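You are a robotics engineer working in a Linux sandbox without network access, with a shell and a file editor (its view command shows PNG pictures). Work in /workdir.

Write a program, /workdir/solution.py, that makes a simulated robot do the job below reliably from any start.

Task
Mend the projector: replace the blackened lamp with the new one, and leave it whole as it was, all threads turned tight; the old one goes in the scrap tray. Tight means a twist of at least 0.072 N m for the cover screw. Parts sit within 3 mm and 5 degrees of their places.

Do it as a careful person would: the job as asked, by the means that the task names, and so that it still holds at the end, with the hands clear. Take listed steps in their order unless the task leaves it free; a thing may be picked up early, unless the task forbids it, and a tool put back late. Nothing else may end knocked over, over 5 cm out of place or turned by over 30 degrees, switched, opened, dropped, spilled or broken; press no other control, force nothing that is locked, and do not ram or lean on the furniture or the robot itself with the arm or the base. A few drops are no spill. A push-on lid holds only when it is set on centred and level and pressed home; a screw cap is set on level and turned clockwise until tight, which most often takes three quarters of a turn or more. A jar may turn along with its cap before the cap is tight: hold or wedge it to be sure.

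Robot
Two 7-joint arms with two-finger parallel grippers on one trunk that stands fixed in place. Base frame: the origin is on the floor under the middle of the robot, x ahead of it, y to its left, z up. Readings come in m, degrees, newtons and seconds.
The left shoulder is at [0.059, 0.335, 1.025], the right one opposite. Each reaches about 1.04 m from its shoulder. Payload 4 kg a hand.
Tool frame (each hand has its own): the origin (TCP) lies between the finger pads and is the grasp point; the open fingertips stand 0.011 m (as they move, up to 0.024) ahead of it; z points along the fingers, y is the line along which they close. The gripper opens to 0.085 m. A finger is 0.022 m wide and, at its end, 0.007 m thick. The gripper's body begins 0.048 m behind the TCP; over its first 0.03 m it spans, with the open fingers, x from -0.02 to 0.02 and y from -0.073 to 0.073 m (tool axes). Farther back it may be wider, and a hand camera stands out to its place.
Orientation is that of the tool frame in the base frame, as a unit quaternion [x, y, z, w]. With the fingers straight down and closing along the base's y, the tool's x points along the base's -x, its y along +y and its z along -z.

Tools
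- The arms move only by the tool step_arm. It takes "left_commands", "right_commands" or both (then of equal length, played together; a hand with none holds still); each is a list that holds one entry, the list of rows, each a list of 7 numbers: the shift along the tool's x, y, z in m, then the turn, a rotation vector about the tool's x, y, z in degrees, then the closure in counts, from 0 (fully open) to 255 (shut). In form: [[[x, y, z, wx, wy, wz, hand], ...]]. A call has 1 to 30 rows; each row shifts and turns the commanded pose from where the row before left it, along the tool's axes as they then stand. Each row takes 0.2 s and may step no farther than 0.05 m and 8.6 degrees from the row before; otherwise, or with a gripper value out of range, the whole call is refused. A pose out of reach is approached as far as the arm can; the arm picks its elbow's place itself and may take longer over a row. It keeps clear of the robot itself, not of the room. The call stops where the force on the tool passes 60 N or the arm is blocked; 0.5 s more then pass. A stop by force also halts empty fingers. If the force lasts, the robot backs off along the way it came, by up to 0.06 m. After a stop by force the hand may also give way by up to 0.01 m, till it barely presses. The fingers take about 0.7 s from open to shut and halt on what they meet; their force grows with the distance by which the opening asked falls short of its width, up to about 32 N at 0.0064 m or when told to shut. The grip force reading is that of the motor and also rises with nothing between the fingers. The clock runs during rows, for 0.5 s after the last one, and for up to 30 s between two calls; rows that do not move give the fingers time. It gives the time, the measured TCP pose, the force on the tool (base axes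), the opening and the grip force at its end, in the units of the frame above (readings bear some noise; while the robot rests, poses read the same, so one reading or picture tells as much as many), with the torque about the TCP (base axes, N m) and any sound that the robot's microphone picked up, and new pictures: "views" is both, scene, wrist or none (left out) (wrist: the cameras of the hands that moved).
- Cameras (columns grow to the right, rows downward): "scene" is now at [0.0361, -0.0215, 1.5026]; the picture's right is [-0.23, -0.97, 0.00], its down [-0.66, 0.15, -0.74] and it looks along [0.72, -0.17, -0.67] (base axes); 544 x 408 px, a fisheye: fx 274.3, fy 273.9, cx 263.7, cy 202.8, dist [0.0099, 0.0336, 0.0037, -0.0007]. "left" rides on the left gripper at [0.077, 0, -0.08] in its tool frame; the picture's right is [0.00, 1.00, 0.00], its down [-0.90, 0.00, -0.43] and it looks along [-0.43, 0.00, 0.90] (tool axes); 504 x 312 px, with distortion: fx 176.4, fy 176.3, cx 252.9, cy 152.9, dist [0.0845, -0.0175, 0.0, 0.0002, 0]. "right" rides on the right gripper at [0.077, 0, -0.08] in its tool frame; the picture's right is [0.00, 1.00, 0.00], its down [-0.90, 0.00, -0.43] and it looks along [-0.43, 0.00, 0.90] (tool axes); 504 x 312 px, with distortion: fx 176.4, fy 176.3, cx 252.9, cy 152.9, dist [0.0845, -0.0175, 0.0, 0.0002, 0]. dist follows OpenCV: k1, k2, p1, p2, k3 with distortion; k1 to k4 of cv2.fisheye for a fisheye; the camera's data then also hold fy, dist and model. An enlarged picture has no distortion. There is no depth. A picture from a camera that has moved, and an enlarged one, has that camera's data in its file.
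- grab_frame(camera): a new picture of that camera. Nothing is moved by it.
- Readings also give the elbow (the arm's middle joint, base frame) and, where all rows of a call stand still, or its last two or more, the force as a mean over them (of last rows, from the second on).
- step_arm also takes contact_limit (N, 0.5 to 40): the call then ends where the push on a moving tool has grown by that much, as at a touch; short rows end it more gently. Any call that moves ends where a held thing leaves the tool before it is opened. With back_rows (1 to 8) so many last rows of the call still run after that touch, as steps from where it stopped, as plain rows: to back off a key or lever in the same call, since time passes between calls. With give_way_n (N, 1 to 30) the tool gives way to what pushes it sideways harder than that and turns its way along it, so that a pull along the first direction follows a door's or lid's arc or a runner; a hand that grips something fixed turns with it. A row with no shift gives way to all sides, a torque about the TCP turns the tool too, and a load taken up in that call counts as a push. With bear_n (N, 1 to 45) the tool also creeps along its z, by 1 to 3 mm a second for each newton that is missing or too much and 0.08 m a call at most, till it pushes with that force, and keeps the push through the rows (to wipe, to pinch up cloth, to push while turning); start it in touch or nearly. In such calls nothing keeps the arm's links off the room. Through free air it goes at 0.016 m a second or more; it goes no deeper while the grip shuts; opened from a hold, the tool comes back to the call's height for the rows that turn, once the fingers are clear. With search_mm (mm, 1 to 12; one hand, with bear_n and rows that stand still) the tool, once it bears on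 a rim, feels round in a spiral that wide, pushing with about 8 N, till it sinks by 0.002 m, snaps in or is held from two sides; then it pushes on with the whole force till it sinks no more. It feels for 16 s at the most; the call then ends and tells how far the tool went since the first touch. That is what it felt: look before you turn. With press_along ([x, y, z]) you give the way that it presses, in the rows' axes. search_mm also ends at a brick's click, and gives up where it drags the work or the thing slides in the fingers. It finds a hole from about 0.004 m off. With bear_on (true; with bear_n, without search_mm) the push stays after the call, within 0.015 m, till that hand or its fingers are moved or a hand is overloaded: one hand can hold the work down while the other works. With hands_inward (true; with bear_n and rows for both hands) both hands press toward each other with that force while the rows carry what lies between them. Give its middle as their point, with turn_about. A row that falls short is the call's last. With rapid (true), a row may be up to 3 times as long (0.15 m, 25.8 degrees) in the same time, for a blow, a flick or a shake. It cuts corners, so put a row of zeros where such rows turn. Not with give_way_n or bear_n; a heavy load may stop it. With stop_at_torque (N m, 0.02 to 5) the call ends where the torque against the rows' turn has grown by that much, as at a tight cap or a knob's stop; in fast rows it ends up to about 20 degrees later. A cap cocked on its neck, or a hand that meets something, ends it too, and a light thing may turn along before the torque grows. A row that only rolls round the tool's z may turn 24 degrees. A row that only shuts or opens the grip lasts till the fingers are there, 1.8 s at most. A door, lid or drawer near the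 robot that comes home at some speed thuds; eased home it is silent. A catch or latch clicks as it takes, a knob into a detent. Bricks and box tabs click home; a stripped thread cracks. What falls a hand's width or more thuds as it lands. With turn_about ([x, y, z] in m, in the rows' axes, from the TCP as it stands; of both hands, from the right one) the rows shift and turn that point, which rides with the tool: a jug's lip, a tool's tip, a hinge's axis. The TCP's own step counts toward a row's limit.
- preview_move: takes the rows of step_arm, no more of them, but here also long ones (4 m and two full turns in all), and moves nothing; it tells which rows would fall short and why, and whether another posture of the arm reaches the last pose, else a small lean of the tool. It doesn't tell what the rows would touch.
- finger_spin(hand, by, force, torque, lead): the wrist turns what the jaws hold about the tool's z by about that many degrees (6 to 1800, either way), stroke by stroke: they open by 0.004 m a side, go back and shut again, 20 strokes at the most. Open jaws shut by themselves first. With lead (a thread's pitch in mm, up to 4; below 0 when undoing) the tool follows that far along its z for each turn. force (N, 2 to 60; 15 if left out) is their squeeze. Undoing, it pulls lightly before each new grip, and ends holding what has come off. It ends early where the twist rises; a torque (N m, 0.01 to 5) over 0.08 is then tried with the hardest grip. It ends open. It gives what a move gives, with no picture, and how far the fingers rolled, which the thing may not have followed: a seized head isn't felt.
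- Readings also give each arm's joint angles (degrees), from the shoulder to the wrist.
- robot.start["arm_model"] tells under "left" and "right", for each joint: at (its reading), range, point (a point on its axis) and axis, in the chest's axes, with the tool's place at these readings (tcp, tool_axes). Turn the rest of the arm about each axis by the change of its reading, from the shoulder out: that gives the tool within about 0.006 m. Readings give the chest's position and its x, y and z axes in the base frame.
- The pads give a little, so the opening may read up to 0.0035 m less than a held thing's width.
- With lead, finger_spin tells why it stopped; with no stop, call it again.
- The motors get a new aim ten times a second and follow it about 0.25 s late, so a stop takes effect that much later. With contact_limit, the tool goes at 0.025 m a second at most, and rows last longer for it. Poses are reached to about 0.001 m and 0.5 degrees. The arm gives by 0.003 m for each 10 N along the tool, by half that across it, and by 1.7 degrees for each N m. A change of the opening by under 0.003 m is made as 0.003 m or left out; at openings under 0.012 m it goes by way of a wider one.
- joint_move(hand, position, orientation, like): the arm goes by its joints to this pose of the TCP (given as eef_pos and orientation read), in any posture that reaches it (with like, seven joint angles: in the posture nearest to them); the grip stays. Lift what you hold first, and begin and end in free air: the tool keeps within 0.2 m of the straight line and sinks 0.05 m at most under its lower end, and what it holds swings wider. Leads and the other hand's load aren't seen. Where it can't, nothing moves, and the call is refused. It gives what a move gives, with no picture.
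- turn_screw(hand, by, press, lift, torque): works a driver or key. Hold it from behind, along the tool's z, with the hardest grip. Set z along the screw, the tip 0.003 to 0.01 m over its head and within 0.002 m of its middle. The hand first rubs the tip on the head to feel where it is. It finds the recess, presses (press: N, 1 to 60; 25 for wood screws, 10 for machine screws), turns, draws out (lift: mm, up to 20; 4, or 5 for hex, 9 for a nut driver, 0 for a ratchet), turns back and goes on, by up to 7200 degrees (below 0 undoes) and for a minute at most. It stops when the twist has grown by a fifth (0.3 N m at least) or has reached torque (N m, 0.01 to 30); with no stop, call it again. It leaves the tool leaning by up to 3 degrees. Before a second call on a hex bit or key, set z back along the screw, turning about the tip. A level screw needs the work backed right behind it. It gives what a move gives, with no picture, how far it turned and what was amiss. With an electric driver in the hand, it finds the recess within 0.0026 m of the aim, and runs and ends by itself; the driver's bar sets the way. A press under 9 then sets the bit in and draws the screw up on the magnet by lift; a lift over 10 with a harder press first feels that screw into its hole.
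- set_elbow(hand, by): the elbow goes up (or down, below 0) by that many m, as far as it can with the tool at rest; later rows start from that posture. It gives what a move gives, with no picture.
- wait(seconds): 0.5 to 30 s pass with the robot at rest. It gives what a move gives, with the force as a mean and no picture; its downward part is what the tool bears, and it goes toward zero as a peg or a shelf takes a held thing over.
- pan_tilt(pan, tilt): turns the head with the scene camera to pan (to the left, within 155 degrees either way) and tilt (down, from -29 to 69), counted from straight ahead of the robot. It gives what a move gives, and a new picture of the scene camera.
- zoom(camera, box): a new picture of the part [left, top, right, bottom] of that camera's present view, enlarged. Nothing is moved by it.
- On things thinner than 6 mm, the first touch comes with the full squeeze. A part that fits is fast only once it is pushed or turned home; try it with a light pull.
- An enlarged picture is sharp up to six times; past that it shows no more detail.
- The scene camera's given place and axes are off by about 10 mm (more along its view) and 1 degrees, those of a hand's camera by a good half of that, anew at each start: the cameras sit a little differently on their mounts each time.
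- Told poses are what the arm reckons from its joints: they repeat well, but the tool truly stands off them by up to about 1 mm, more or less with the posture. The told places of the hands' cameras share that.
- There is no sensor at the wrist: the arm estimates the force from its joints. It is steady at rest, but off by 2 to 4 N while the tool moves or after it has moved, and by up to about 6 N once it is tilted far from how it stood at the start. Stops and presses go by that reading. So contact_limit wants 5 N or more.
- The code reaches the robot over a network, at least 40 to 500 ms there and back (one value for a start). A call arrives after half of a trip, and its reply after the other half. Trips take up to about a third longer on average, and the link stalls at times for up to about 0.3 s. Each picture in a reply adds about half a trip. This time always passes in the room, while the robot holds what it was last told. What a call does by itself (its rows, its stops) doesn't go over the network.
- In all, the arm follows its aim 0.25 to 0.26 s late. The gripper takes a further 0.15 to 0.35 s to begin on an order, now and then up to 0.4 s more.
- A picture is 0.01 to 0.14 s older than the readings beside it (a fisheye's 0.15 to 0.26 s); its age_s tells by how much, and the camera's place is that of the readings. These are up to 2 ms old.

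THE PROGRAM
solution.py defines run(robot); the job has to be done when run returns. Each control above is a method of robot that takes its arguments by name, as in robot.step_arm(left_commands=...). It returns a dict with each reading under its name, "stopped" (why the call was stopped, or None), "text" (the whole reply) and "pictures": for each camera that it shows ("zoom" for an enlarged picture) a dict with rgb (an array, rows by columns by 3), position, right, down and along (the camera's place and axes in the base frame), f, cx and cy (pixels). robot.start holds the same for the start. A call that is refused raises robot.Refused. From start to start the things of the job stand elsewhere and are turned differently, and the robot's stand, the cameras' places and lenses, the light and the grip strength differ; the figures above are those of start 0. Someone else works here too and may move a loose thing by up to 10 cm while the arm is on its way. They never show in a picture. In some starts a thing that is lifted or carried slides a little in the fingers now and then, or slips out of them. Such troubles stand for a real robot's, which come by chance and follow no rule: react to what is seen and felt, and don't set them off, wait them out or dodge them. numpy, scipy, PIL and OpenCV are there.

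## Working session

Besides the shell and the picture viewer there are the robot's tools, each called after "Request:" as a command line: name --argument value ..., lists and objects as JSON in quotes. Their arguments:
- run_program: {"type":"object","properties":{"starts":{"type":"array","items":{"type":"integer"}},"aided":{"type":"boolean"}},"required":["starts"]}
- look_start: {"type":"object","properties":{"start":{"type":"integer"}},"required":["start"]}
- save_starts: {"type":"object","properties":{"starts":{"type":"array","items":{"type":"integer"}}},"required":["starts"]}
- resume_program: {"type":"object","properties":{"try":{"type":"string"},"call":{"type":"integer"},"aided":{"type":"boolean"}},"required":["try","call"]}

Start 0 reads:
t: 0.0
left_eef_pos: [0.4871, 0.2404, 1.054]
left_orientation: [0.0, 1.0, -0.002, 0.001]
left_contact_force: [0.0, 0.0, 0.0]
left_ft_torque: [0.0, -0.01, 0.01]
left_gripper_width: 0.0853
left_grip_force: 0.0
left_joint angles: [-12.5, 21.3, -35.3, 82.8, 12.2, 79.6, 156.9]
left_elbow: [0.2041, 0.3689, 1.418]
right_eef_pos: [0.4329, -0.154, 1.1032]
right_orientation: [-0.001, 1.0, 0.0, -0.001]
right_contact_force: [0.0, 0.1, 0.0]
right_ft_torque: [-0.01, 0.0, 0.0]
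right_gripper_width: 0.0853
right_grip_force: 0.0
right_joint angles: [1.7, 16.3, -32.4, 79.4, 8.7, 86.8, 146.5]
right_elbow: [0.1751, -0.3331, 1.4301]
chest position: [-0.0, -0.0, 1.0245]
chest axes: [[1.0, 0.0004, 0.0], [-0.0004, 1.0, 0.0], [0.0, 0.0, 1.0]]
head pan, tilt: [-13.2, 42.3]
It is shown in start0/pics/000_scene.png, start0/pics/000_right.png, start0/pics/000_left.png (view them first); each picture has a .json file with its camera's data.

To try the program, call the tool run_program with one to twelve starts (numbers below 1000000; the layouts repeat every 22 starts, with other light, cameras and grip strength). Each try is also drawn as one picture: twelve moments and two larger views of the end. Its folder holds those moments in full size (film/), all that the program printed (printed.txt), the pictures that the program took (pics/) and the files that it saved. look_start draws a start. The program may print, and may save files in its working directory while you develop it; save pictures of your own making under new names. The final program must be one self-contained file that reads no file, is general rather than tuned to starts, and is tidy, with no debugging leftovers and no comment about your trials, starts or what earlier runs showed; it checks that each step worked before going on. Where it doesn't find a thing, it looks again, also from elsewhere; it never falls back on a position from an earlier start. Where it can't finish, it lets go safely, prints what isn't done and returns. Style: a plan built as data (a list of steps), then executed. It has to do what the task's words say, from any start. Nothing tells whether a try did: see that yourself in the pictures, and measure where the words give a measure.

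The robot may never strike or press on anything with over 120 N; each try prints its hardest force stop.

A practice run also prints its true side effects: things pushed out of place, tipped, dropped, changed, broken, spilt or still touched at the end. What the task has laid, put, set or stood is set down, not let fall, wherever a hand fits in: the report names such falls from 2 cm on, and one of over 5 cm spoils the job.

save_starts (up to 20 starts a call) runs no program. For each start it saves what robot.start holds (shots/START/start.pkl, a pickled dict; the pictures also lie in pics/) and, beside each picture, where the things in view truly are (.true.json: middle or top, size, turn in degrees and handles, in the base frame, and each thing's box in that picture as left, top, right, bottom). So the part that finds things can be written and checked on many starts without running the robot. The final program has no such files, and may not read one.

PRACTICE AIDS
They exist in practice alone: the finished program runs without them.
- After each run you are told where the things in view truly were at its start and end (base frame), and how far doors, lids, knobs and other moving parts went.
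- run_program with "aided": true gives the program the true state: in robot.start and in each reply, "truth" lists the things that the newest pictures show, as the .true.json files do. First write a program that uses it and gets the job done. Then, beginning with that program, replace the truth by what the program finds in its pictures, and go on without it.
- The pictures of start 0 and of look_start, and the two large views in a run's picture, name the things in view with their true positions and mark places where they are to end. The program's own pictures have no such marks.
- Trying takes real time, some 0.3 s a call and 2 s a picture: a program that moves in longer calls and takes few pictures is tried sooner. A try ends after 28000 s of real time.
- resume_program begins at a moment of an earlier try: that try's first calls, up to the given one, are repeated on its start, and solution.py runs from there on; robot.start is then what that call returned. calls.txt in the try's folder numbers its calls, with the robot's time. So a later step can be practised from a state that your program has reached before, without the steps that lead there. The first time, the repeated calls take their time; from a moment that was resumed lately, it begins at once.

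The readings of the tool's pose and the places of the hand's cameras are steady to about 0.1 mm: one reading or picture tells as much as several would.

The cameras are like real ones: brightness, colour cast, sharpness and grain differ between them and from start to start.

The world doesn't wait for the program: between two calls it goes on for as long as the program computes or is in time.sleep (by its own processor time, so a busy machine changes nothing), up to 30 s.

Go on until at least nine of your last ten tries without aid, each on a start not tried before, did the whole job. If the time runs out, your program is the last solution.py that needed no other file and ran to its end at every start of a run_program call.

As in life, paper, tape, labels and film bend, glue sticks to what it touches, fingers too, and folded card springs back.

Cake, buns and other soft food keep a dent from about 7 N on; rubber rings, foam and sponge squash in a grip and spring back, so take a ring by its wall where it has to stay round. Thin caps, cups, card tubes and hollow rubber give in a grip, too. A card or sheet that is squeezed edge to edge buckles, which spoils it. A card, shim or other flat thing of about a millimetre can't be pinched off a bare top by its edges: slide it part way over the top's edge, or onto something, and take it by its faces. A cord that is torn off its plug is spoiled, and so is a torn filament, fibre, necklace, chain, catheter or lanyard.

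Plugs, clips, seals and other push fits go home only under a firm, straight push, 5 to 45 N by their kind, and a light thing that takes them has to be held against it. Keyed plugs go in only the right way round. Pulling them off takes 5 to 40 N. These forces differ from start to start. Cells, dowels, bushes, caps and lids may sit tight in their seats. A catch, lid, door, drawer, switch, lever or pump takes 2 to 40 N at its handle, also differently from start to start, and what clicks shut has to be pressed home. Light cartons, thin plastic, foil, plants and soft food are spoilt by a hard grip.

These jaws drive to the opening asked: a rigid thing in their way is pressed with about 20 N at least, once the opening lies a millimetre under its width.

```bash
cd /workdir && ls -laR . | head -50 && cat start0/pics/*.json
```

```text
.:
total 16
drwxr-xr-x  4 agent agent 4096 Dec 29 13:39 .
drwxr-xr-x 22 root  root  4096 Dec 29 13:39 ..
drwxr-xr-x  2 agent agent 4096 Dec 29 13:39 pics
drwxr-xr-x  3 agent agent 4096 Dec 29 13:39 start0

./pics:
total 8
drwxr-xr-x 2 agent agent 4096 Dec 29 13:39 .
drwxr-xr-x 4 agent agent 4096 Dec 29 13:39 ..

./start0:
total 12
drwxr-xr-x 3 agent agent 4096 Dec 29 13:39 .
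drwxr-xr-x 4 agent agent 4096 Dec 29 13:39 ..
drwxr-xr-x 2 agent agent 4096 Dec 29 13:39 pics

./start0/pics:
total 748
drwxr-xr-x 2 agent agent   4096 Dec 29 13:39 .
drwxr-xr-x 3 agent agent   4096 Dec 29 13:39 ..
-rw-r--r-- 1 agent agent    271 Jan  1  1970 000_left.json
-rw-r--r-- 1 agent agent 190357 Jan  1  1970 000_left.png
-rw-r--r-- 1 agent agent    273 Jan  1  1970 000_right.json
-rw-r--r-- 1 agent agent 238591 Jan  1  1970 000_right.png
-rw-r--r-- 1 agent agent    275 Jan  1  1970 000_scene.json
-rw-r--r-- 1 agent agent 308719 Jan  1  1970 000_scene.png
{"position": [0.4101, 0.2412, 1.133], "right": [-0.0003, 1.0, -0.0045], "down": [0.9016, 0.0022, 0.4326], "along": [0.4326, -0.0039, -0.9016], "f": 176.4, "cx": 252.9, "cy": 152.9, "fy": 176.3, "dist": [0.0845, -0.0175, 0.0, 0.0002, 0], "model": "radial", "age_s": 0.054}{"position": [0.3555, -0.1539, 1.1839], "right": [-0.0019, 1.0, -0.0011], "down": [0.9031, 0.0022, 0.4293], "along": [0.4293, -0.0001, -0.9031], "f": 176.4, "cx": 252.9, "cy": 152.9, "fy": 176.3, "dist": [0.0845, -0.0175, 0.0, 0.0002, 0], "model": "radial", "age_s": 0.043}{"position": [0.0361, -0.0215, 1.5026], "right": [-0.2271, -0.9739, 0.0], "down": [-0.6554, 0.1529, -0.7397], "along": [0.7204, -0.168, -0.6729], "f": 274.3, "cx": 263.7, "cy": 202.8, "fy": 273.9, "dist": [0.0099, 0.0336, 0.0037, -0.0007], "model": "fisheye", "age_s": 0.199}
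```

View /workdir/start0/pics/000_scene.png

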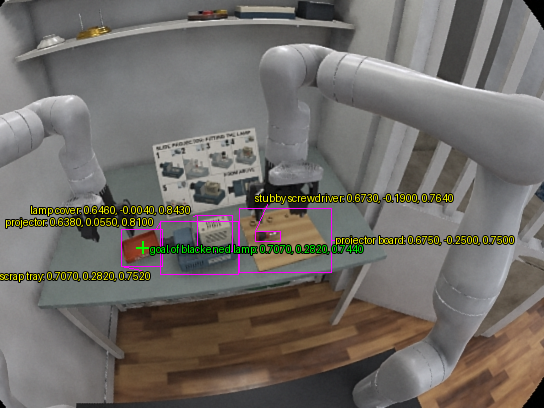

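View /workdir/start0/pics/000_right.png

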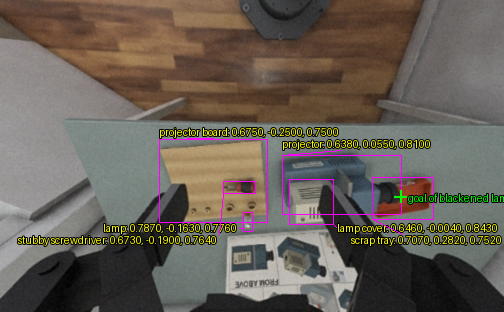

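View /workdir/start0/pics/000_left.png

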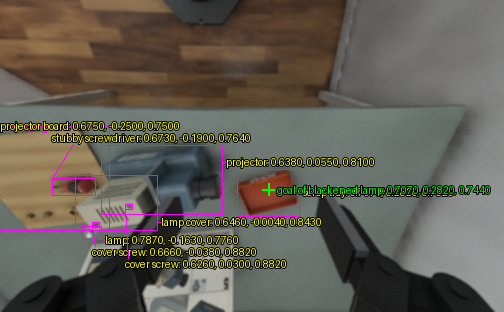

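Request:
save_starts --starts '[0,1,2,3,4,5,6,7,8,9,10,11,12,13,14,15,16,17,18,19]'

```text
shots/0: start.pkl, pics/000_scene.true.json, pics/000_right.true.json, pics/000_left.true.json
shots/1: start.pkl, pics/000_scene.true.json, pics/000_right.true.json, pics/000_left.true.json
shots/2: start.pkl, pics/000_scene.true.json, pics/000_right.true.json, pics/000_left.true.json
shots/3: start.pkl, pics/000_scene.true.json, pics/000_right.true.json, pics/000_left.true.json
shots/4: start.pkl, pics/000_scene.true.json, pics/000_right.true.json, pics/000_left.true.json
shots/5: start.pkl, pics/000_scene.true.json, pics/000_right.true.json, pics/000_left.true.json
shots/6: start.pkl, pics/000_scene.true.json, pics/000_right.true.json, pics/000_left.true.json
shots/7: start.pkl, pics/000_scene.true.json, pics/000_right.true.json, pics/000_left.true.json
shots/8: start.pkl, pics/000_scene.true.json, pics/000_right.true.json, pics/000_left.true.json
shots/9: start.pkl, pics/000_scene.true.json, pics/000_right.true.json, pics/000_left.true.json
shots/10: start.pkl, pics/000_scene.true.json, pics/000_right.true.json, pics/000_left.true.json
shots/11: start.pkl, pics/000_scene.true.json, pics/000_right.true.json, pics/000_left.true.json
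shots/12: start.pkl, pics/000_scene.true.json, pics/000_right.true.json, pics/000_left.true.json
shots/13: start.pkl, pics/000_scene.true.json, pics/000_right.true.json, pics/000_left.true.json
shots/14: start.pkl, pics/000_scene.true.json, pics/000_right.true.json, pics/000_left.true.json
shots/15: start.pkl, pics/000_scene.true.json, pics/000_right.true.json, pics/000_left.true.json
shots/16: start.pkl, pics/000_scene.true.json, pics/000_right.true.json, pics/000_left.true.json
shots/17: start.pkl, pics/000_scene.true.json, pics/000_right.true.json, pics/000_left.true.json
shots/18: start.pkl, pics/000_scene.true.json, pics/000_right.true.json, pics/000_left.true.json
shots/19: start.pkl, pics/000_scene.true.json, pics/000_right.true.json, pics/000_left.true.json
```

```bash
cd /workdir && ls -R shots | head -40; nproc; free -g; python3 -c "import cv2, scipy, numpy; print(cv2.__version__, scipy.__version__, numpy.__version__)"; pip list 2>/dev/null | head -60
```

```text
shots:
0
1
10
11
12
13
14
15
16
17
18
19
2
3
4
5
6
7
8
9

shots/0:
pics
start.pkl

shots/0/pics:
000_left.json
000_left.png
000_left.true.json
000_right.json
000_right.png
000_right.true.json
000_scene.json
000_scene.png
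000_scene.true.json

shots/1:
pics
start.pkl
2
               total        used        free      shared  buff/cache   available
Mem:               3           0           3           0           0           3
Swap:              0           0           0
4.12.0 1.16.1 2.3.5
```

```bash
cd /workdir && cat shots/0/pics/000_left.true.json; echo; cat shots/0/pics/000_right.true.json; echo; python3 -c "
import pickle
d=pickle.load(open('shots/0/start.pkl','rb'))
for k,v in d.items():
    if k=='pictures':
        for c,p in v.items(): print(c,{a:(b if a!='rgb' else b.shape) for a,b in p.items()})
    else: print(k,':',v)
"; python3 -m pip list 2>/dev/null | head -40; python3 --version
```

```text
{"time_s": 0.0, "things": [{"name": "projector", "centre": [0.638, 0.055, 0.81], "size": [0.239, 0.12, 0.14], "yaw": -82.0, "tilt": 0, "foot_top_z": [0.74, 0.88], "box": [101, 145, 222, 214]}, {"name": "lamp", "centre": [0.787, -0.163, 0.776], "size": [0.025, 0.025, 0.057], "yaw": 168.0, "tilt": 0, "foot_top_z": [0.748, 0.805], "box": [81, 226, 101, 239]}, {"name": "lamp cover", "centre": [0.646, -0.004, 0.843], "size": [0.1, 0.054, 0.082], "yaw": -82.0, "tilt": 0, "foot_top_z": [0.802, 0.883], "box": [75, 175, 157, 230]}, {"name": "cover screw", "centre": [0.666, -0.038, 0.882], "size": [0.009, 0.009, 0.01], "yaw": -82.0, "tilt": 0, "foot_top_z": [0.877, 0.887], "box": [92, 222, 99, 227]}, {"name": "cover screw", "centre": [0.626, 0.03, 0.882], "size": [0.009, 0.009, 0.01], "yaw": -82.0, "tilt": 0, "foot_top_z": [0.877, 0.887], "box": [125, 204, 132, 209]}, {"name": "scrap tray", "top": [0.707, 0.282, 0.744], "size": [0.13, 0.09], "yaw": -72.0}, {"name": "scrap tray", "centre": [0.707, 0.282, 0.752], "size": [0.14, 0.1, 0.025], "yaw": -72.0, "tilt": 0, "foot_top_z": [0.74, 0.765],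 "box": [237, 169, 299, 216]}, {"name": "stubby screwdriver", "centre": [0.673, -0.19, 0.764], "size": [0.095, 0.036, 0.033], "yaw": -84.0, "tilt": 0, "foot_top_z": [0.748, 0.781], "handles": [[0.67, -0.164, 0.764]], "box": [52, 178, 95, 195]}, {"name": "projector board", "centre": [0.675, -0.25, 0.75], "size": [0.27, 0.26, 0.02], "yaw": -84.0, "tilt": 0, "foot_top_z": [0.74, 0.76], "box": [-16, 126, 109, 230]}]}
{"time_s": 0.0, "things": [{"name": "projector", "centre": [0.638, 0.055, 0.81], "size": [0.239, 0.12, 0.14], "yaw": -82.0, "tilt": 0, "foot_top_z": [0.74, 0.88], "box": [282, 155, 401, 214]}, {"name": "lamp", "centre": [0.787, -0.163, 0.776], "size": [0.025, 0.025, 0.057], "yaw": 168.0, "tilt": 0, "foot_top_z": [0.748, 0.805], "box": [243, 212, 252, 231]}, {"name": "lamp cover", "centre": [0.646, -0.004, 0.843], "size": [0.1, 0.054, 0.082], "yaw": -82.0, "tilt": 0, "foot_top_z": [0.802, 0.883], "box": [289, 179, 333, 224]}, {"name": "cover screw", "centre": [0.666, -0.038, 0.882], "size": [0.009, 0.009, 0.01], "yaw": -82.0, "tilt": 0, "foot_top_z": [0.877, 0.887]}, {"name": "cover screw", "centre": [0.626, 0.03, 0.882], "size": [0.009, 0.009, 0.01], "yaw": -82.0, "tilt": 0, "foot_top_z": [0.877, 0.887]}, {"name": "scrap tray", "top": [0.707, 0.282, 0.744], "size": [0.13, 0.09], "yaw": -72.0}, {"name": "scrap tray", "centre": [0.707, 0.282, 0.752], "size": [0.14, 0.1, 0.025], "yaw": -72.0, "tilt": 0, "foot_top_z": [0.74, 0.765], "box": [372, 177, 433, 219]}, {"name": "stubby screwdriver", "centre": [0.673, -0.19, 0.764], "size": [0.095, 0.036, 0.033], "yaw": -84.0, "tilt": 0, "foot_top_z": [0.748, 0.781], "handles": [[0.67, -0.164, 0.764]], "box": [223, 181, 255, 193]}, {"name": "projector board", "centre": [0.675, -0.25, 0.75], "size": [0.27, 0.26, 0.02], "yaw":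 -84.0, "tilt": 0, "foot_top_z": [0.74, 0.76], "box": [159, 139, 267, 222]}]}
stopped : None
text : t: 0.0
left_eef_pos: [0.4871, 0.2404, 1.054]
left_orientation: [0.0, 1.0, -0.002, 0.001]
left_contact_force: [0.0, 0.0, 0.0]
left_ft_torque: [0.0, -0.01, 0.01]
left_gripper_width: 0.0853
left_grip_force: 0.0
left_joint angles: [-12.5, 21.3, -35.3, 82.8, 12.2, 79.6, 156.9]
left_elbow: [0.2041, 0.3689, 1.418]
right_eef_pos: [0.4329, -0.154, 1.1032]
right_orientation: [-0.001, 1.0, 0.0, -0.001]
right_contact_force: [0.0, 0.1, 0.0]
right_ft_torque: [-0.01, 0.0, 0.0]
right_gripper_width: 0.0853
right_grip_force: 0.0
right_joint angles: [1.7, 16.3, -32.4, 79.4, 8.7, 86.8, 146.5]
right_elbow: [0.1751, -0.3331, 1.4301]
chest position: [-0.0, -0.0, 1.0245]
chest axes: [[1.0, 0.0004, 0.0], [-0.0004, 1.0, 0.0], [0.0, 0.0, 1.0]]
head pan, tilt: [-13.2, 42.3]
t : 0.0
left_eef_pos : [0.4871, 0.2404, 1.054]
left_orientation : [0.0, 1.0, -0.002, 0.001]
left_contact_force : [0.0, 0.0, 0.0]
left_ft_torque : [0.0, -0.01, 0.01]
left_gripper_width : 0.0853
left_grip_force : 0.0
left_joint angles : [-12.5, 21.3, -35.3, 82.8, 12.2, 79.6, 156.9]
left_elbow : [0.2041, 0.3689, 1.418]
right_eef_pos : [0.4329, -0.154, 1.1032]
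right_orientation : [-0.001, 1.0, 0.0, -0.001]
right_contact_force : [0.0, 0.1, 0.0]
right_ft_torque : [-0.01, 0.0, 0.0]
right_gripper_width : 0.0853
right_grip_force : 0.0
right_joint angles : [1.7, 16.3, -32.4, 79.4, 8.7, 86.8, 146.5]
right_elbow : [0.1751, -0.3331, 1.4301]
chest position : [-0.0, -0.0, 1.0245]
chest axes : [[1.0, 0.0004, 0.0], [-0.0004, 1.0, 0.0], [0.0, 0.0, 1.0]]
head pan, tilt : [-13.2, 42.3]
scene {'position': array([ 0.0361, -0.0215,  1.5026]), 'right': array([-0.2271, -0.9739,  0.    ]), 'down': array([-0.6554,  0.1529, -0.7397]), 'along': array([ 0.7204, -0.168 , -0.6729]), 'f': 274.3, 'cx': 263.7, 'cy': 202.8, 'fy': 273.9, 'dist': array([ 0.0099,  0.0336,  0.0037, -0.0007]), 'model': 'fisheye', 'age_s': 0.199, 'rgb': (408, 544, 3)}
right {'position': array([ 0.3555, -0.1539,  1.1839]), 'right': array([-0.0019,  1.    , -0.0011]), 'down': array([0.9031, 0.0022, 0.4293]), 'along': array([ 4.293e-01, -1.000e-04, -9.031e-01]), 'f': 176.4, 'cx': 252.9, 'cy': 152.9, 'fy': 176.3, 'dist': array([ 0.0845, -0.0175,  0.    ,  0.0002,  0.    ]), 'model': 'radial', 'age_s': 0.043, 'rgb': (312, 504, 3)}
left {'position': array([0.4101, 0.2412, 1.133 ]), 'right': array([-3.0e-04,  1.0e+00, -4.5e-03]), 'down': array([0.9016, 0.0022, 0.4326]), 'along': array([ 0.4326, -0.0039, -0.9016]), 'f': 176.4, 'cx': 252.9, 'cy': 152.9, 'fy': 176.3, 'dist': array([ 0.0845, -0.0175,  0.    ,  0.0002,  0.    ]), 'model': 'radial', 'age_s': 0.054, 'rgb': (312, 504, 3)}
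arm_model : {'left': {'at': [-12.52, 21.29, -35.29, 82.82, 12.2, 79.58, 156.92], 'range': [[-175.0, 175.0], [-126.0, 126.0], [-175.0, 175.0], [2.0, 145.0], [-175.0, 175.0], [-117.0, 117.0], [-175.0, 175.0]], 'point': [[0.06, 0.33, -0.1284], [0.0588, 0.3352, 0.0], [0.132, 0.358, 0.196], [0.2043, 0.3688, 0.3934], [0.3908, 0.2824, 0.3577], [0.4866, 0.2414, 0.3389], [0.4869, 0.2407, 0.1715]], 'axis': [[0.0, 0.0, -1.0], [-0.2168, 0.9762, 0.0], [0.3544, 0.0787, 0.9318], [0.3486, 0.9135, -0.2098], [0.9052, -0.3862, -0.1775], [0.3921, 0.9199, -0.0019], [0.0024, -0.003, -1.0]], 'slides': [False, False, False, False, False, False, False], 'tcp': [0.4873, 0.2403, 0.0294], 'tool_axes': [[-1.0, 0.0001, -0.0024], [0.0001, 1.0, -0.0031], [0.0024, -0.003, -1.0]]}, 'right': {'at': [1.68, 16.34, -32.42, 79.4, 8.65, 86.79, 146.54], 'range': [[-175.0, 175.0], [-126.0, 126.0], [-175.0, 175.0], [2.0, 145.0], [-175.0, 175.0], [-117.0, 117.0], [-175.0, 175.0]], 'point': [[0.06, -0.33, -0.1284], [0.0602, -0.3354, 0.0], [0.1195, -0.34, 0.2019], [0.1752, -0.333, 0.4047], [0.3452, -0.2127, 0.3938], [0.4333, -0.1542, 0.3878], [0.433, -0.154, 0.2203]], 'axis': [[0.0, 0.0, 1.0], [-0.0293, 0.9996, 0.0], [-0.2811, -0.0082, -0.9596], [-0.5389, 0.8287, 0.1508], [-0.8322, -0.5516, 0.0569], [-0.5524, 0.8336, 0.0006], [0.001, 0.0, 1.0]], 'slides': [False, False, False, False, False, False, False], 'tcp': [0.4329, -0.154, 0.0783], 'tool_axes': [[-1.0, -0.0014, 0.001], [-0.0014, 1.0, 0.0], [-0.001, 0.0, -1.0]]}}
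Python 3.13.15
```

Request:
save_starts --starts '[20,21,22,23]'

```text
shots/20: start.pkl, pics/000_scene.true.json, pics/000_right.true.json, pics/000_left.true.json
shots/21: start.pkl, pics/000_scene.true.json, pics/000_right.true.json, pics/000_left.true.json
shots/22: start.pkl, pics/000_scene.true.json, pics/000_right.true.json, pics/000_left.true.json
shots/23: start.pkl, pics/000_scene.true.json, pics/000_right.true.json, pics/000_left.true.json
```

```bash
cd /workdir && cat > lay.py <<'E'
import json,pickle,glob
for s in range(24):
    T={}
    for c in ('scene','left','right'):
        for t in json.load(open(f'shots/{s}/pics/000_{c}.true.json'))['things']:
            if 'centre' in t: T[(t['name'],tuple(t['centre']))]=t
    d=pickle.load(open(f'shots/{s}/start.pkl','rb'))
    print('---',s,d['left_eef_pos'],d['right_eef_pos'],d['head pan, tilt'],d['chest position'], d['chest axes'][0])
    for k in sorted(T):
        t=T[k]; print('   ',t['name'],t['centre'],t['size'],t['yaw'],t['foot_top_z'],t.get('handles',''))
E
python3 lay.py
python3 -c "
from PIL import Image
ims=[Image.open(f'shots/{s}/pics/000_scene.png') for s in range(24)]
for k in range(2):
    M=Image.new('RGB',(544*4,408*3))
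    for i in range(12): M.paste(ims[k*12+i],((i%4)*544,(i//4)*408))
    M.save(f'pics/m{k}.png')
"
```

```text
--- 0 [0.4871, 0.2404, 1.054] [0.4329, -0.154, 1.1032] [-13.2, 42.3] [-0.0, -0.0, 1.0245] [1.0, 0.0004, 0.0]
    cover screw [0.626, 0.03, 0.882] [0.009, 0.009, 0.01] -82.0 [0.877, 0.887] 
    cover screw [0.666, -0.038, 0.882] [0.009, 0.009, 0.01] -82.0 [0.877, 0.887] 
    lamp [0.787, -0.163, 0.776] [0.025, 0.025, 0.057] 168.0 [0.748, 0.805] 
    lamp cover [0.646, -0.004, 0.843] [0.1, 0.054, 0.082] -82.0 [0.802, 0.883] 
    projector [0.638, 0.055, 0.81] [0.239, 0.12, 0.14] -82.0 [0.74, 0.88] 
    projector board [0.675, -0.25, 0.75] [0.27, 0.26, 0.02] -84.0 [0.74, 0.76] 
    scrap tray [0.707, 0.282, 0.752] [0.14, 0.1, 0.025] -72.0 [0.74, 0.765] 
    stubby screwdriver [0.673, -0.19, 0.764] [0.095, 0.036, 0.033] -84.0 [0.748, 0.781] [[0.67, -0.164, 0.764]]
--- 1 [0.4701, 0.4955, 1.0491] [0.3717, 0.0558, 1.1357] [36.9, 34.7] [0.0001, 0.0002, 1.0249] [1.0, 0.0, 0.0]
    cover screw [0.532, 0.414, 0.882] [0.009, 0.009, 0.01] -62.0 [0.877, 0.887] 
    lamp [0.819, 0.433, 0.776] [0.025, 0.025, 0.057] -78.0 [0.748, 0.805] 
    lamp cover [0.562, 0.389, 0.843] [0.1, 0.054, 0.082] -62.0 [0.802, 0.883] 
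    projector [0.535, 0.442, 0.81] [0.239, 0.12, 0.14] -62.0 [0.74, 0.88] 
    scrap tray [0.437, 0.664, 0.752] [0.14, 0.1, 0.025] -56.0 [0.74, 0.765] 
    stubby screwdriver [0.755, 0.325, 0.764] [0.095, 0.036, 0.033] -50.0 [0.748, 0.781] [[0.738, 0.345, 0.764]]
--- 2 [0.4463, 0.3098, 1.0839] [0.4744, -0.5629, 1.1151] [29.5, 45.9] [-0.0001, -0.0001, 1.0247] [1.0, 0.0004, 0.0]
    cover screw [0.587, 0.123, 0.882] [0.009, 0.009, 0.01] -76.0 [0.877, 0.887] 
    lamp [0.843, -0.049, 0.752] [0.025, 0.025, 0.057] -90.0 [0.738, 0.767] 
    lamp cover [0.611, 0.091, 0.843] [0.1, 0.054, 0.082] -76.0 [0.802, 0.883] 
    projector [0.596, 0.149, 0.81] [0.239, 0.12, 0.14] -76.0 [0.74, 0.88] 
    scrap tray [0.671, 0.38, 0.752] [0.14, 0.1, 0.025] -122.0 [0.74, 0.765] 
--- 3 [0.4283, 0.1682, 1.0832] [0.42, -0.1866, 1.1411] [-5.3, 41.8] [0.0, 0.0, 1.0248] [1.0, 0.0004, 0.0]
    lamp [0.842, -0.182, 0.776] [0.025, 0.025, 0.057] -92.0 [0.748, 0.805] 
    lamp cover [0.628, -0.013, 0.843] [0.1, 0.054, 0.082] -117.0 [0.802, 0.883] 
    projector [0.655, 0.04, 0.81] [0.239, 0.12, 0.14] -117.0 [0.74, 0.88] 
--- 4 [0.4177, 0.1922, 1.1536] [0.4428, -0.125, 1.0807] [1.7, 40.8] [-0.0001, 0.0001, 1.0248] [1.0, 0.0004, 0.0]
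    lamp [0.822, -0.138, 0.776] [0.025, 0.025, 0.057] -8.0 [0.748, 0.805] 
    lamp cover [0.645, -0.013, 0.843] [0.1, 0.054, 0.082] -86.0 [0.802, 0.883] 
    projector [0.641, 0.046, 0.81] [0.239, 0.12, 0.14] -86.0 [0.74, 0.88] 
    stubby screwdriver [0.723, -0.2, 0.764] [0.095, 0.036, 0.033] -84.0 [0.748, 0.781] [[0.721, -0.175, 0.764]]
--- 5 [0.4223, 0.1829, 1.118] [0.4308, -0.1611, 1.0852] [-6.6, 38.6] [-0.0, 0.0, 1.0247] [1.0, 0.0004, 0.0]
    lamp [0.803, -0.198, 0.776] [0.025, 0.025, 0.057] 113.0 [0.748, 0.805] 
    lamp cover [0.639, -0.025, 0.843] [0.1, 0.054, 0.082] -100.0 [0.802, 0.883] 
    projector [0.65, 0.033, 0.81] [0.239, 0.12, 0.14] -100.0 [0.74, 0.88] 
    projector board [0.699, -0.25, 0.75] [0.27, 0.26, 0.02] -91.0 [0.74, 0.76] 
    stubby screwdriver [0.705, -0.19, 0.764] [0.095, 0.036, 0.033] -91.0 [0.748, 0.781] [[0.706, -0.164, 0.764]]
--- 6 [0.4624, 0.3847, 1.1279] [0.4469, -0.1117, 1.0676] [26.6, 57.0] [0.0001, -0.0001, 1.0249] [1.0, 0.0, 0.0]
    lamp [0.73, -0.056, 0.776] [0.025, 0.025, 0.057] 50.0 [0.748, 0.805] 
    lamp cover [0.67, 0.084, 0.843] [0.1, 0.054, 0.082] -116.0 [0.802, 0.883] 
    projector [0.696, 0.137, 0.81] [0.239, 0.12, 0.14] -116.0 [0.74, 0.88] 
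    projector board [0.68, -0.166, 0.75] [0.27, 0.26, 0.02] -87.0 [0.74, 0.76] 
    stubby screwdriver [0.682, -0.105, 0.764] [0.095, 0.036, 0.033] -87.0 [0.748, 0.781] [[0.68, -0.08, 0.764]]
--- 7 [0.397, 0.2312, 1.1365] [0.4361, -0.1466, 1.1231] [2.0, 50.5] [-0.0, -0.0001, 1.0248] [1.0, 0.0004, 0.0]
    lamp [0.799, -0.164, 0.776] [0.025, 0.025, 0.057] 41.0 [0.748, 0.805] 
    lamp cover [0.64, -0.013, 0.843] [0.1, 0.054, 0.082] -69.0 [0.802, 0.883] 
    projector [0.618, 0.043, 0.81] [0.239, 0.12, 0.14] -69.0 [0.74, 0.88] 
    stubby screwdriver [0.684, -0.193, 0.764] [0.095, 0.036, 0.033] -86.0 [0.748, 0.781] [[0.682, -0.167, 0.764]]
--- 8 [0.3967, 0.2331, 1.1082] [0.45, -0.0917, 1.1081] [-4.6, 41.9] [-0.0001, -0.0001, 1.0247] [1.0, 0.0, 0.0]
    lamp [0.712, -0.168, 0.776] [0.025, 0.025, 0.057] 93.0 [0.748, 0.805] 
    lamp cover [0.586, 0.004, 0.843] [0.1, 0.054, 0.082] -78.0 [0.802, 0.883] 
    projector [0.574, 0.062, 0.81] [0.239, 0.12, 0.14] -78.0 [0.74, 0.88] 
    projector board [0.65, -0.243, 0.75] [0.27, 0.26, 0.02] -84.0 [0.74, 0.76] 
    stubby screwdriver [0.649, -0.183, 0.764] [0.095, 0.036, 0.033] -84.0 [0.748, 0.781] [[0.646, -0.157, 0.764]]
--- 9 [0.4336, 0.3288, 1.1056] [0.452, -0.0823, 1.093] [38.5, 30.7] [-0.0, -0.0001, 1.0247] [1.0, 0.0, 0.0]
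    cover screw [0.579, 0.116, 0.882] [0.009, 0.009, 0.01] -107.0 [0.877, 0.887] 
    cover screw [0.587, 0.038, 0.882] [0.009, 0.009, 0.01] -107.0 [0.877, 0.887] 
    lamp [0.808, -0.055, 0.768] [0.025, 0.025, 0.057] 116.0 [0.74, 0.797] 
    lamp cover [0.583, 0.077, 0.843] [0.1, 0.054, 0.082] -107.0 [0.802, 0.883] 
    projector [0.6, 0.134, 0.81] [0.239, 0.12, 0.14] -107.0 [0.74, 0.88] 
    projector board [0.665, -0.155, 0.75] [0.27, 0.26, 0.02] -90.0 [0.74, 0.76] 
    scrap tray [0.689, 0.415, 0.752] [0.14, 0.1, 0.025] -80.0 [0.74, 0.765] 
    stubby screwdriver [0.67, -0.095, 0.764] [0.095, 0.036, 0.033] -90.0 [0.748, 0.781] [[0.67, -0.069, 0.764]]
--- 10 [0.39, 0.4911, 1.1042] [0.376, 0.0037, 1.0782] [38.8, 47.9] [0.0001, -0.0001, 1.0247] [1.0, 0.0, 0.0]
    cover screw [0.529, 0.401, 0.882] [0.009, 0.009, 0.01] -45.0 [0.877, 0.887] 
    cover screw [0.601, 0.371, 0.882] [0.009, 0.009, 0.01] -45.0 [0.877, 0.887] 
    lamp [0.841, 0.478, 0.752] [0.025, 0.025, 0.057] 145.0 [0.736, 0.769] 
    lamp cover [0.565, 0.386, 0.843] [0.1, 0.054, 0.082] -45.0 [0.802, 0.883] 
    projector [0.523, 0.428, 0.81] [0.239, 0.12, 0.14] -45.0 [0.74, 0.88] 
    scrap tray [0.48, 0.657, 0.752] [0.14, 0.1, 0.025] -41.0 [0.74, 0.765] 
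--- 11 [0.4606, 0.2886, 1.0551] [0.3444, -0.5345, 1.1441] [-0.5, 50.9] [-0.0001, 0.0001, 1.0247] [1.0, 0.0004, 0.0]
    cover screw [0.659, 0.067, 0.882] [0.009, 0.009, 0.01] -100.0 [0.877, 0.887] 
    cover screw [0.677, -0.009, 0.882] [0.009, 0.009, 0.01] -100.0 [0.877, 0.887] 
    lamp [0.764, -0.151, 0.776] [0.025, 0.025, 0.057] 42.0 [0.748, 0.805] 
    lamp cover [0.668, 0.029, 0.843] [0.1, 0.054, 0.082] -100.0 [0.802, 0.883] 
    projector [0.678, 0.087, 0.81] [0.239, 0.12, 0.14] -100.0 [0.74, 0.88] 
    scrap tray [0.688, 0.319, 0.752] [0.14, 0.1, 0.025] -112.0 [0.74, 0.765] 
--- 12 [0.4289, 0.1655, 1.1253] [0.4411, -0.1298, 1.0621] [3.5, 43.2] [-0.0002, 0.0, 1.0248] [1.0, 0.0004, 0.0]
    cover screw [0.6, -0.058, 0.882] [0.009, 0.009, 0.01] -105.0 [0.877, 0.887] 
    lamp [0.743, -0.15, 0.776] [0.025, 0.025, 0.057] 43.0 [0.748, 0.805] 
    lamp cover [0.595, -0.019, 0.843] [0.1, 0.054, 0.082] -105.0 [0.802, 0.883] 
    projector [0.611, 0.038, 0.81] [0.239, 0.12, 0.14] -105.0 [0.74, 0.88] 
    projector board [0.677, -0.273, 0.75] [0.27, 0.26, 0.02] -84.0 [0.74, 0.76] 
    stubby screwdriver [0.676, -0.213, 0.764] [0.095, 0.036, 0.033] -84.0 [0.748, 0.781] [[0.673, -0.187, 0.764]]
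--- 13 [0.3966, 0.233, 1.1394] [0.4529, -0.0792, 1.0257] [-14.1, 51.8] [0.0001, 0.0, 1.0249] [1.0, 0.0, 0.0]
    lamp [0.594, -0.044, 0.776] [0.025, 0.025, 0.057] 70.0 [0.748, 0.805] 
    lamp cover [0.714, 0.083, 0.843] [0.1, 0.054, 0.082] -77.0 [0.802, 0.883] 
    projector [0.701, 0.141, 0.81] [0.239, 0.12, 0.14] -77.0 [0.74, 0.88] 
    projector board [0.651, -0.152, 0.75] [0.27, 0.26, 0.02] -89.0 [0.74, 0.76] 
    stubby screwdriver [0.655, -0.092, 0.764] [0.095, 0.036, 0.033] -89.0 [0.748, 0.781] [[0.655, -0.066, 0.764]]
--- 14 [0.4193, 0.1885, 1.0778] [0.4169, -0.1941, 1.0764] [4.0, 43.0] [0.0001, -0.0002, 1.0249] [1.0, 0.0004, 0.0]
    lamp [0.808, -0.183, 0.776] [0.025, 0.025, 0.057] -91.0 [0.748, 0.805] 
    lamp cover [0.638, -0.027, 0.843] [0.1, 0.054, 0.082] -89.0 [0.802, 0.883] 
    projector [0.637, 0.033, 0.81] [0.239, 0.12, 0.14] -89.0 [0.74, 0.88] 
    stubby screwdriver [0.728, -0.212, 0.764] [0.095, 0.036, 0.033] -91.0 [0.748, 0.781] [[0.728, -0.186, 0.764]]
--- 15 [0.4645, 0.2825, 1.0825] [0.4361, -0.1443, 1.0744] [5.8, 40.1] [-0.0, -0.0001, 1.0249] [1.0, 0.0004, 0.0]
    cover screw [0.55, 0.05, 0.882] [0.009, 0.009, 0.01] -92.0 [0.877, 0.887] 
    cover screw [0.579, -0.023, 0.882] [0.009, 0.009, 0.01] -92.0 [0.877, 0.887] 
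    lamp [0.778, -0.141, 0.776] [0.025, 0.025, 0.057] 48.0 [0.748, 0.805] 
    lamp cover [0.564, 0.014, 0.843] [0.1, 0.054, 0.082] -92.0 [0.802, 0.883] 
    projector [0.566, 0.073, 0.81] [0.239, 0.12, 0.14] -92.0 [0.74, 0.88] 
    projector board [0.665, -0.222, 0.75] [0.27, 0.26, 0.02] -87.0 [0.74, 0.76] 
    scrap tray [0.722, 0.26, 0.752] [0.14, 0.1, 0.025] -107.0 [0.74, 0.765] 
    stubby screwdriver [0.668, -0.162, 0.764] [0.095, 0.036, 0.033] -87.0 [0.748, 0.781] [[0.666, -0.136, 0.764]]
--- 16 [0.4321, 0.4552, 1.1156] [0.3764, 0.0052, 1.0542] [50.3, 30.7] [0.0001, 0.0, 1.0249] [1.0, 0.0, 0.0]
    cover screw [0.564, 0.418, 0.882] [0.009, 0.009, 0.01] -31.0 [0.877, 0.887] 
    cover screw [0.642, 0.407, 0.882] [0.009, 0.009, 0.01] -31.0 [0.877, 0.887] 
    lamp [0.675, 0.317, 0.776] [0.025, 0.025, 0.057] -106.0 [0.748, 0.805] 
    lamp cover [0.603, 0.412, 0.843] [0.1, 0.054, 0.082] -31.0 [0.802, 0.883] 
    projector [0.552, 0.443, 0.81] [0.239, 0.12, 0.14] -31.0 [0.74, 0.88] 
    scrap tray [0.431, 0.69, 0.752] [0.14, 0.1, 0.025] -32.0 [0.74, 0.765] 
--- 17 [0.4627, 0.2856, 1.0766] [0.4325, -0.1555, 1.1393] [32.5, 42.7] [0.0001, -0.0002, 1.0249] [1.0, 0.0004, 0.0]
    cover screw [0.646, -0.06, 0.882] [0.009, 0.009, 0.01] -113.0 [0.877, 0.887] 
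    cover screw [0.647, 0.018, 0.882] [0.009, 0.009, 0.01] -113.0 [0.877, 0.887] 
    lamp [0.728, -0.159, 0.776] [0.025, 0.025, 0.057] 39.0 [0.748, 0.805] 
    lamp cover [0.647, -0.021, 0.843] [0.1, 0.054, 0.082] -113.0 [0.802, 0.883] 
    projector [0.67, 0.034, 0.81] [0.239, 0.12, 0.14] -113.0 [0.74, 0.88] 
    scrap tray [0.675, 0.271, 0.752] [0.14, 0.1, 0.025] -102.0 [0.74, 0.765] 
--- 18 [0.4335, 0.3288, 1.1076] [0.474, -0.564, 1.1148] [-3.8, 44.9] [-0.0002, 0.0001, 1.0249] [1.0, 0.0, 0.0]
    cover screw [0.579, 0.118, 0.882] [0.009, 0.009, 0.01] -79.0 [0.877, 0.887] 
    lamp [0.833, -0.03, 0.752] [0.025, 0.025, 0.057] 93.0 [0.736, 0.769] 
    lamp cover [0.6, 0.086, 0.843] [0.1, 0.054, 0.082] -79.0 [0.802, 0.883] 
    projector [0.589, 0.144, 0.81] [0.239, 0.12, 0.14] -79.0 [0.74, 0.88] 
    scrap tray [0.681, 0.392, 0.752] [0.14, 0.1, 0.025] -110.0 [0.74, 0.765] 
--- 19 [0.4071, 0.2142, 1.1515] [0.4163, -0.1941, 1.1362] [29.1, 40.6] [-0.0001, -0.0002, 1.0249] [1.0, 0.0004, 0.0]
    lamp [0.824, -0.186, 0.768] [0.025, 0.025, 0.057] 0.0 [0.74, 0.797] 
    lamp cover [0.577, -0.026, 0.843] [0.1, 0.054, 0.082] -111.0 [0.802, 0.883] 
    projector [0.599, 0.03, 0.81] [0.239, 0.12, 0.14] -111.0 [0.74, 0.88] 
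--- 20 [0.4364, 0.1435, 1.0851] [0.4982, -0.3351, 1.0847] [-9.5, 40.5] [-0.0005, -0.0, 1.0249] [1.0, 0.0007, 0.0]
    cover screw [0.683, -0.086, 0.882] [0.009, 0.009, 0.01] -78.0 [0.877, 0.887] 
    lamp [0.837, -0.314, 0.753] [0.025, 0.025, 0.057] -97.0 [0.738, 0.767] 
    lamp cover [0.705, -0.118, 0.843] [0.1, 0.054, 0.082] -78.0 [0.802, 0.883] 
    projector [0.693, -0.06, 0.81] [0.239, 0.12, 0.14] -78.0 [0.74, 0.88] 
    projector board [0.661, -0.374, 0.75] [0.27, 0.26, 0.02] -95.0 [0.74, 0.76] 
    scrap tray [0.676, 0.17, 0.752] [0.14, 0.1, 0.025] -100.0 [0.74, 0.765] 
    stubby screwdriver [0.672, -0.315, 0.764] [0.095, 0.036, 0.033] -95.0 [0.748, 0.781] [[0.674, -0.289, 0.764]]
--- 21 [0.4154, 0.3505, 1.0798] [0.4524, -0.0783, 1.0676] [31.0, 64.9] [-0.0, 0.0001, 1.0248] [1.0, 0.0, 0.0]
    lamp [0.715, -0.073, 0.776] [0.025, 0.025, 0.057] 23.0 [0.748, 0.805] 
    lamp cover [0.698, 0.078, 0.843] [0.1, 0.054, 0.082] -99.0 [0.802, 0.883] 
    projector [0.707, 0.136, 0.81] [0.239, 0.12, 0.14] -99.0 [0.74, 0.88] 
    projector board [0.662, -0.154, 0.75] [0.27, 0.26, 0.02] -86.0 [0.74, 0.76] 
    scrap tray [0.68, 0.396, 0.752] [0.14, 0.1, 0.025] -121.0 [0.74, 0.765] 
    stubby screwdriver [0.663, -0.094, 0.764] [0.095, 0.036, 0.033] -86.0 [0.748, 0.781] [[0.662, -0.068, 0.764]]
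--- 22 [0.3895, 0.2461, 1.1332] [0.4475, -0.1054, 1.0776] [9.3, 44.8] [0.0001, 0.0, 1.0248] [1.0, 0.0, 0.0]
    lamp [0.787, -0.163, 0.776] [0.025, 0.025, 0.057] 168.0 [0.748, 0.805] 
    lamp cover [0.646, -0.004, 0.843] [0.1, 0.054, 0.082] -82.0 [0.802, 0.883] 
    projector [0.638, 0.055, 0.81] [0.239, 0.12, 0.14] -82.0 [0.74, 0.88] 
    projector board [0.674, -0.251, 0.75] [0.27, 0.26, 0.02] -84.0 [0.74, 0.76] 
    stubby screwdriver [0.673, -0.19, 0.764] [0.095, 0.036, 0.033] -84.0 [0.748, 0.781] [[0.67, -0.165, 0.764]]
--- 23 [0.3036, 0.4511, 1.1248] [0.37, 0.0656, 1.053] [58.5, 40.8] [0.0, -0.0, 1.0247] [1.0, 0.0, 0.0]
    cover screw [0.532, 0.414, 0.882] [0.009, 0.009, 0.01] -62.0 [0.877, 0.887] 
    cover screw [0.592, 0.364, 0.882] [0.009, 0.009, 0.01] -62.0 [0.877, 0.887] 
    lamp [0.819, 0.433, 0.776] [0.025, 0.025, 0.057] -78.0 [0.748, 0.805] 
    lamp cover [0.562, 0.389, 0.843] [0.1, 0.054, 0.082] -62.0 [0.802, 0.883] 
    projector [0.535, 0.442, 0.81] [0.239, 0.12, 0.14] -62.0 [0.74, 0.88] 
```

View /workdir/pics/m0.png

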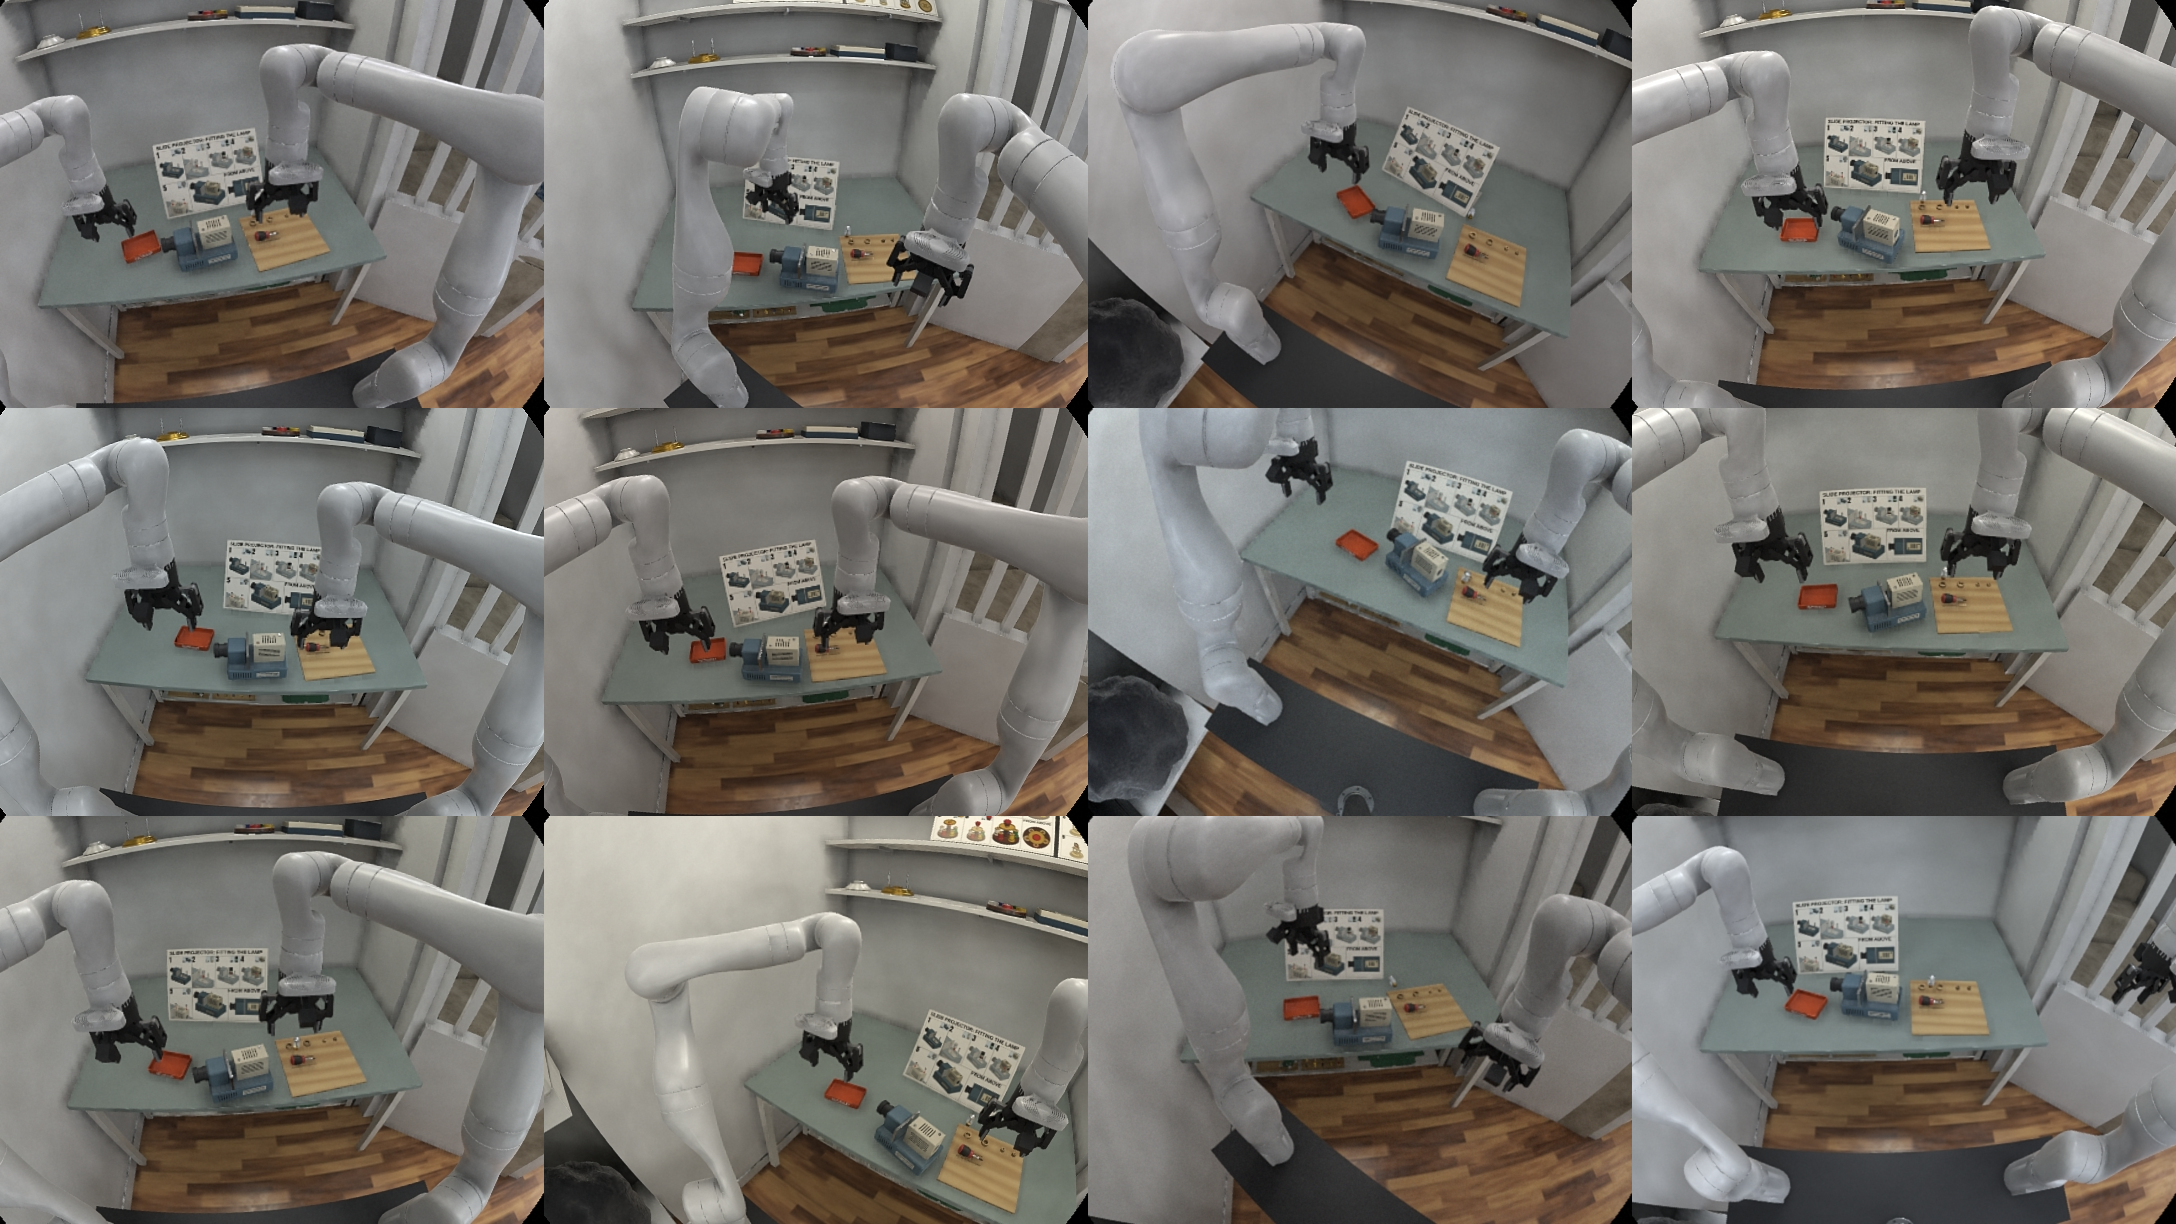

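```bash
cd /workdir && cat > solution.py <<'E'
import numpy as np
from PIL import Image
from scipy.spatial.transform import Rotation as Rot
def save(r,name,cam):
    Image.fromarray(r['pictures'][cam]['rgb']).save(name+'.png')
def run(robot):
    print(robot.start['truth'])
    r=robot.pan_tilt(pan=0,tilt=42)
    save(r,'a0','scene')
    r=robot.joint_move(hand='right',position=[0.43,-0.45,1.1],orientation=[0,1,0,0])
    print(r['text'])
    r=robot.grab_frame(camera='scene'); save(r,'a1','scene')
    print(r['text'],r.keys())
    for i,b in enumerate([[200,110,340,220],[210,120,280,172],[265,120,335,172],[210,160,280,212],[265,160,335,212],[210,200,310,280],[300,200,400,280]]):
        r=robot.zoom(camera='scene',box=b); save(r,f'z{i}','zoom')
        print(r['text'],{k:(v if k!='rgb' else v.shape) for k,v in r['pictures']['zoom'].items()})
E
```

```text
(no output)
```

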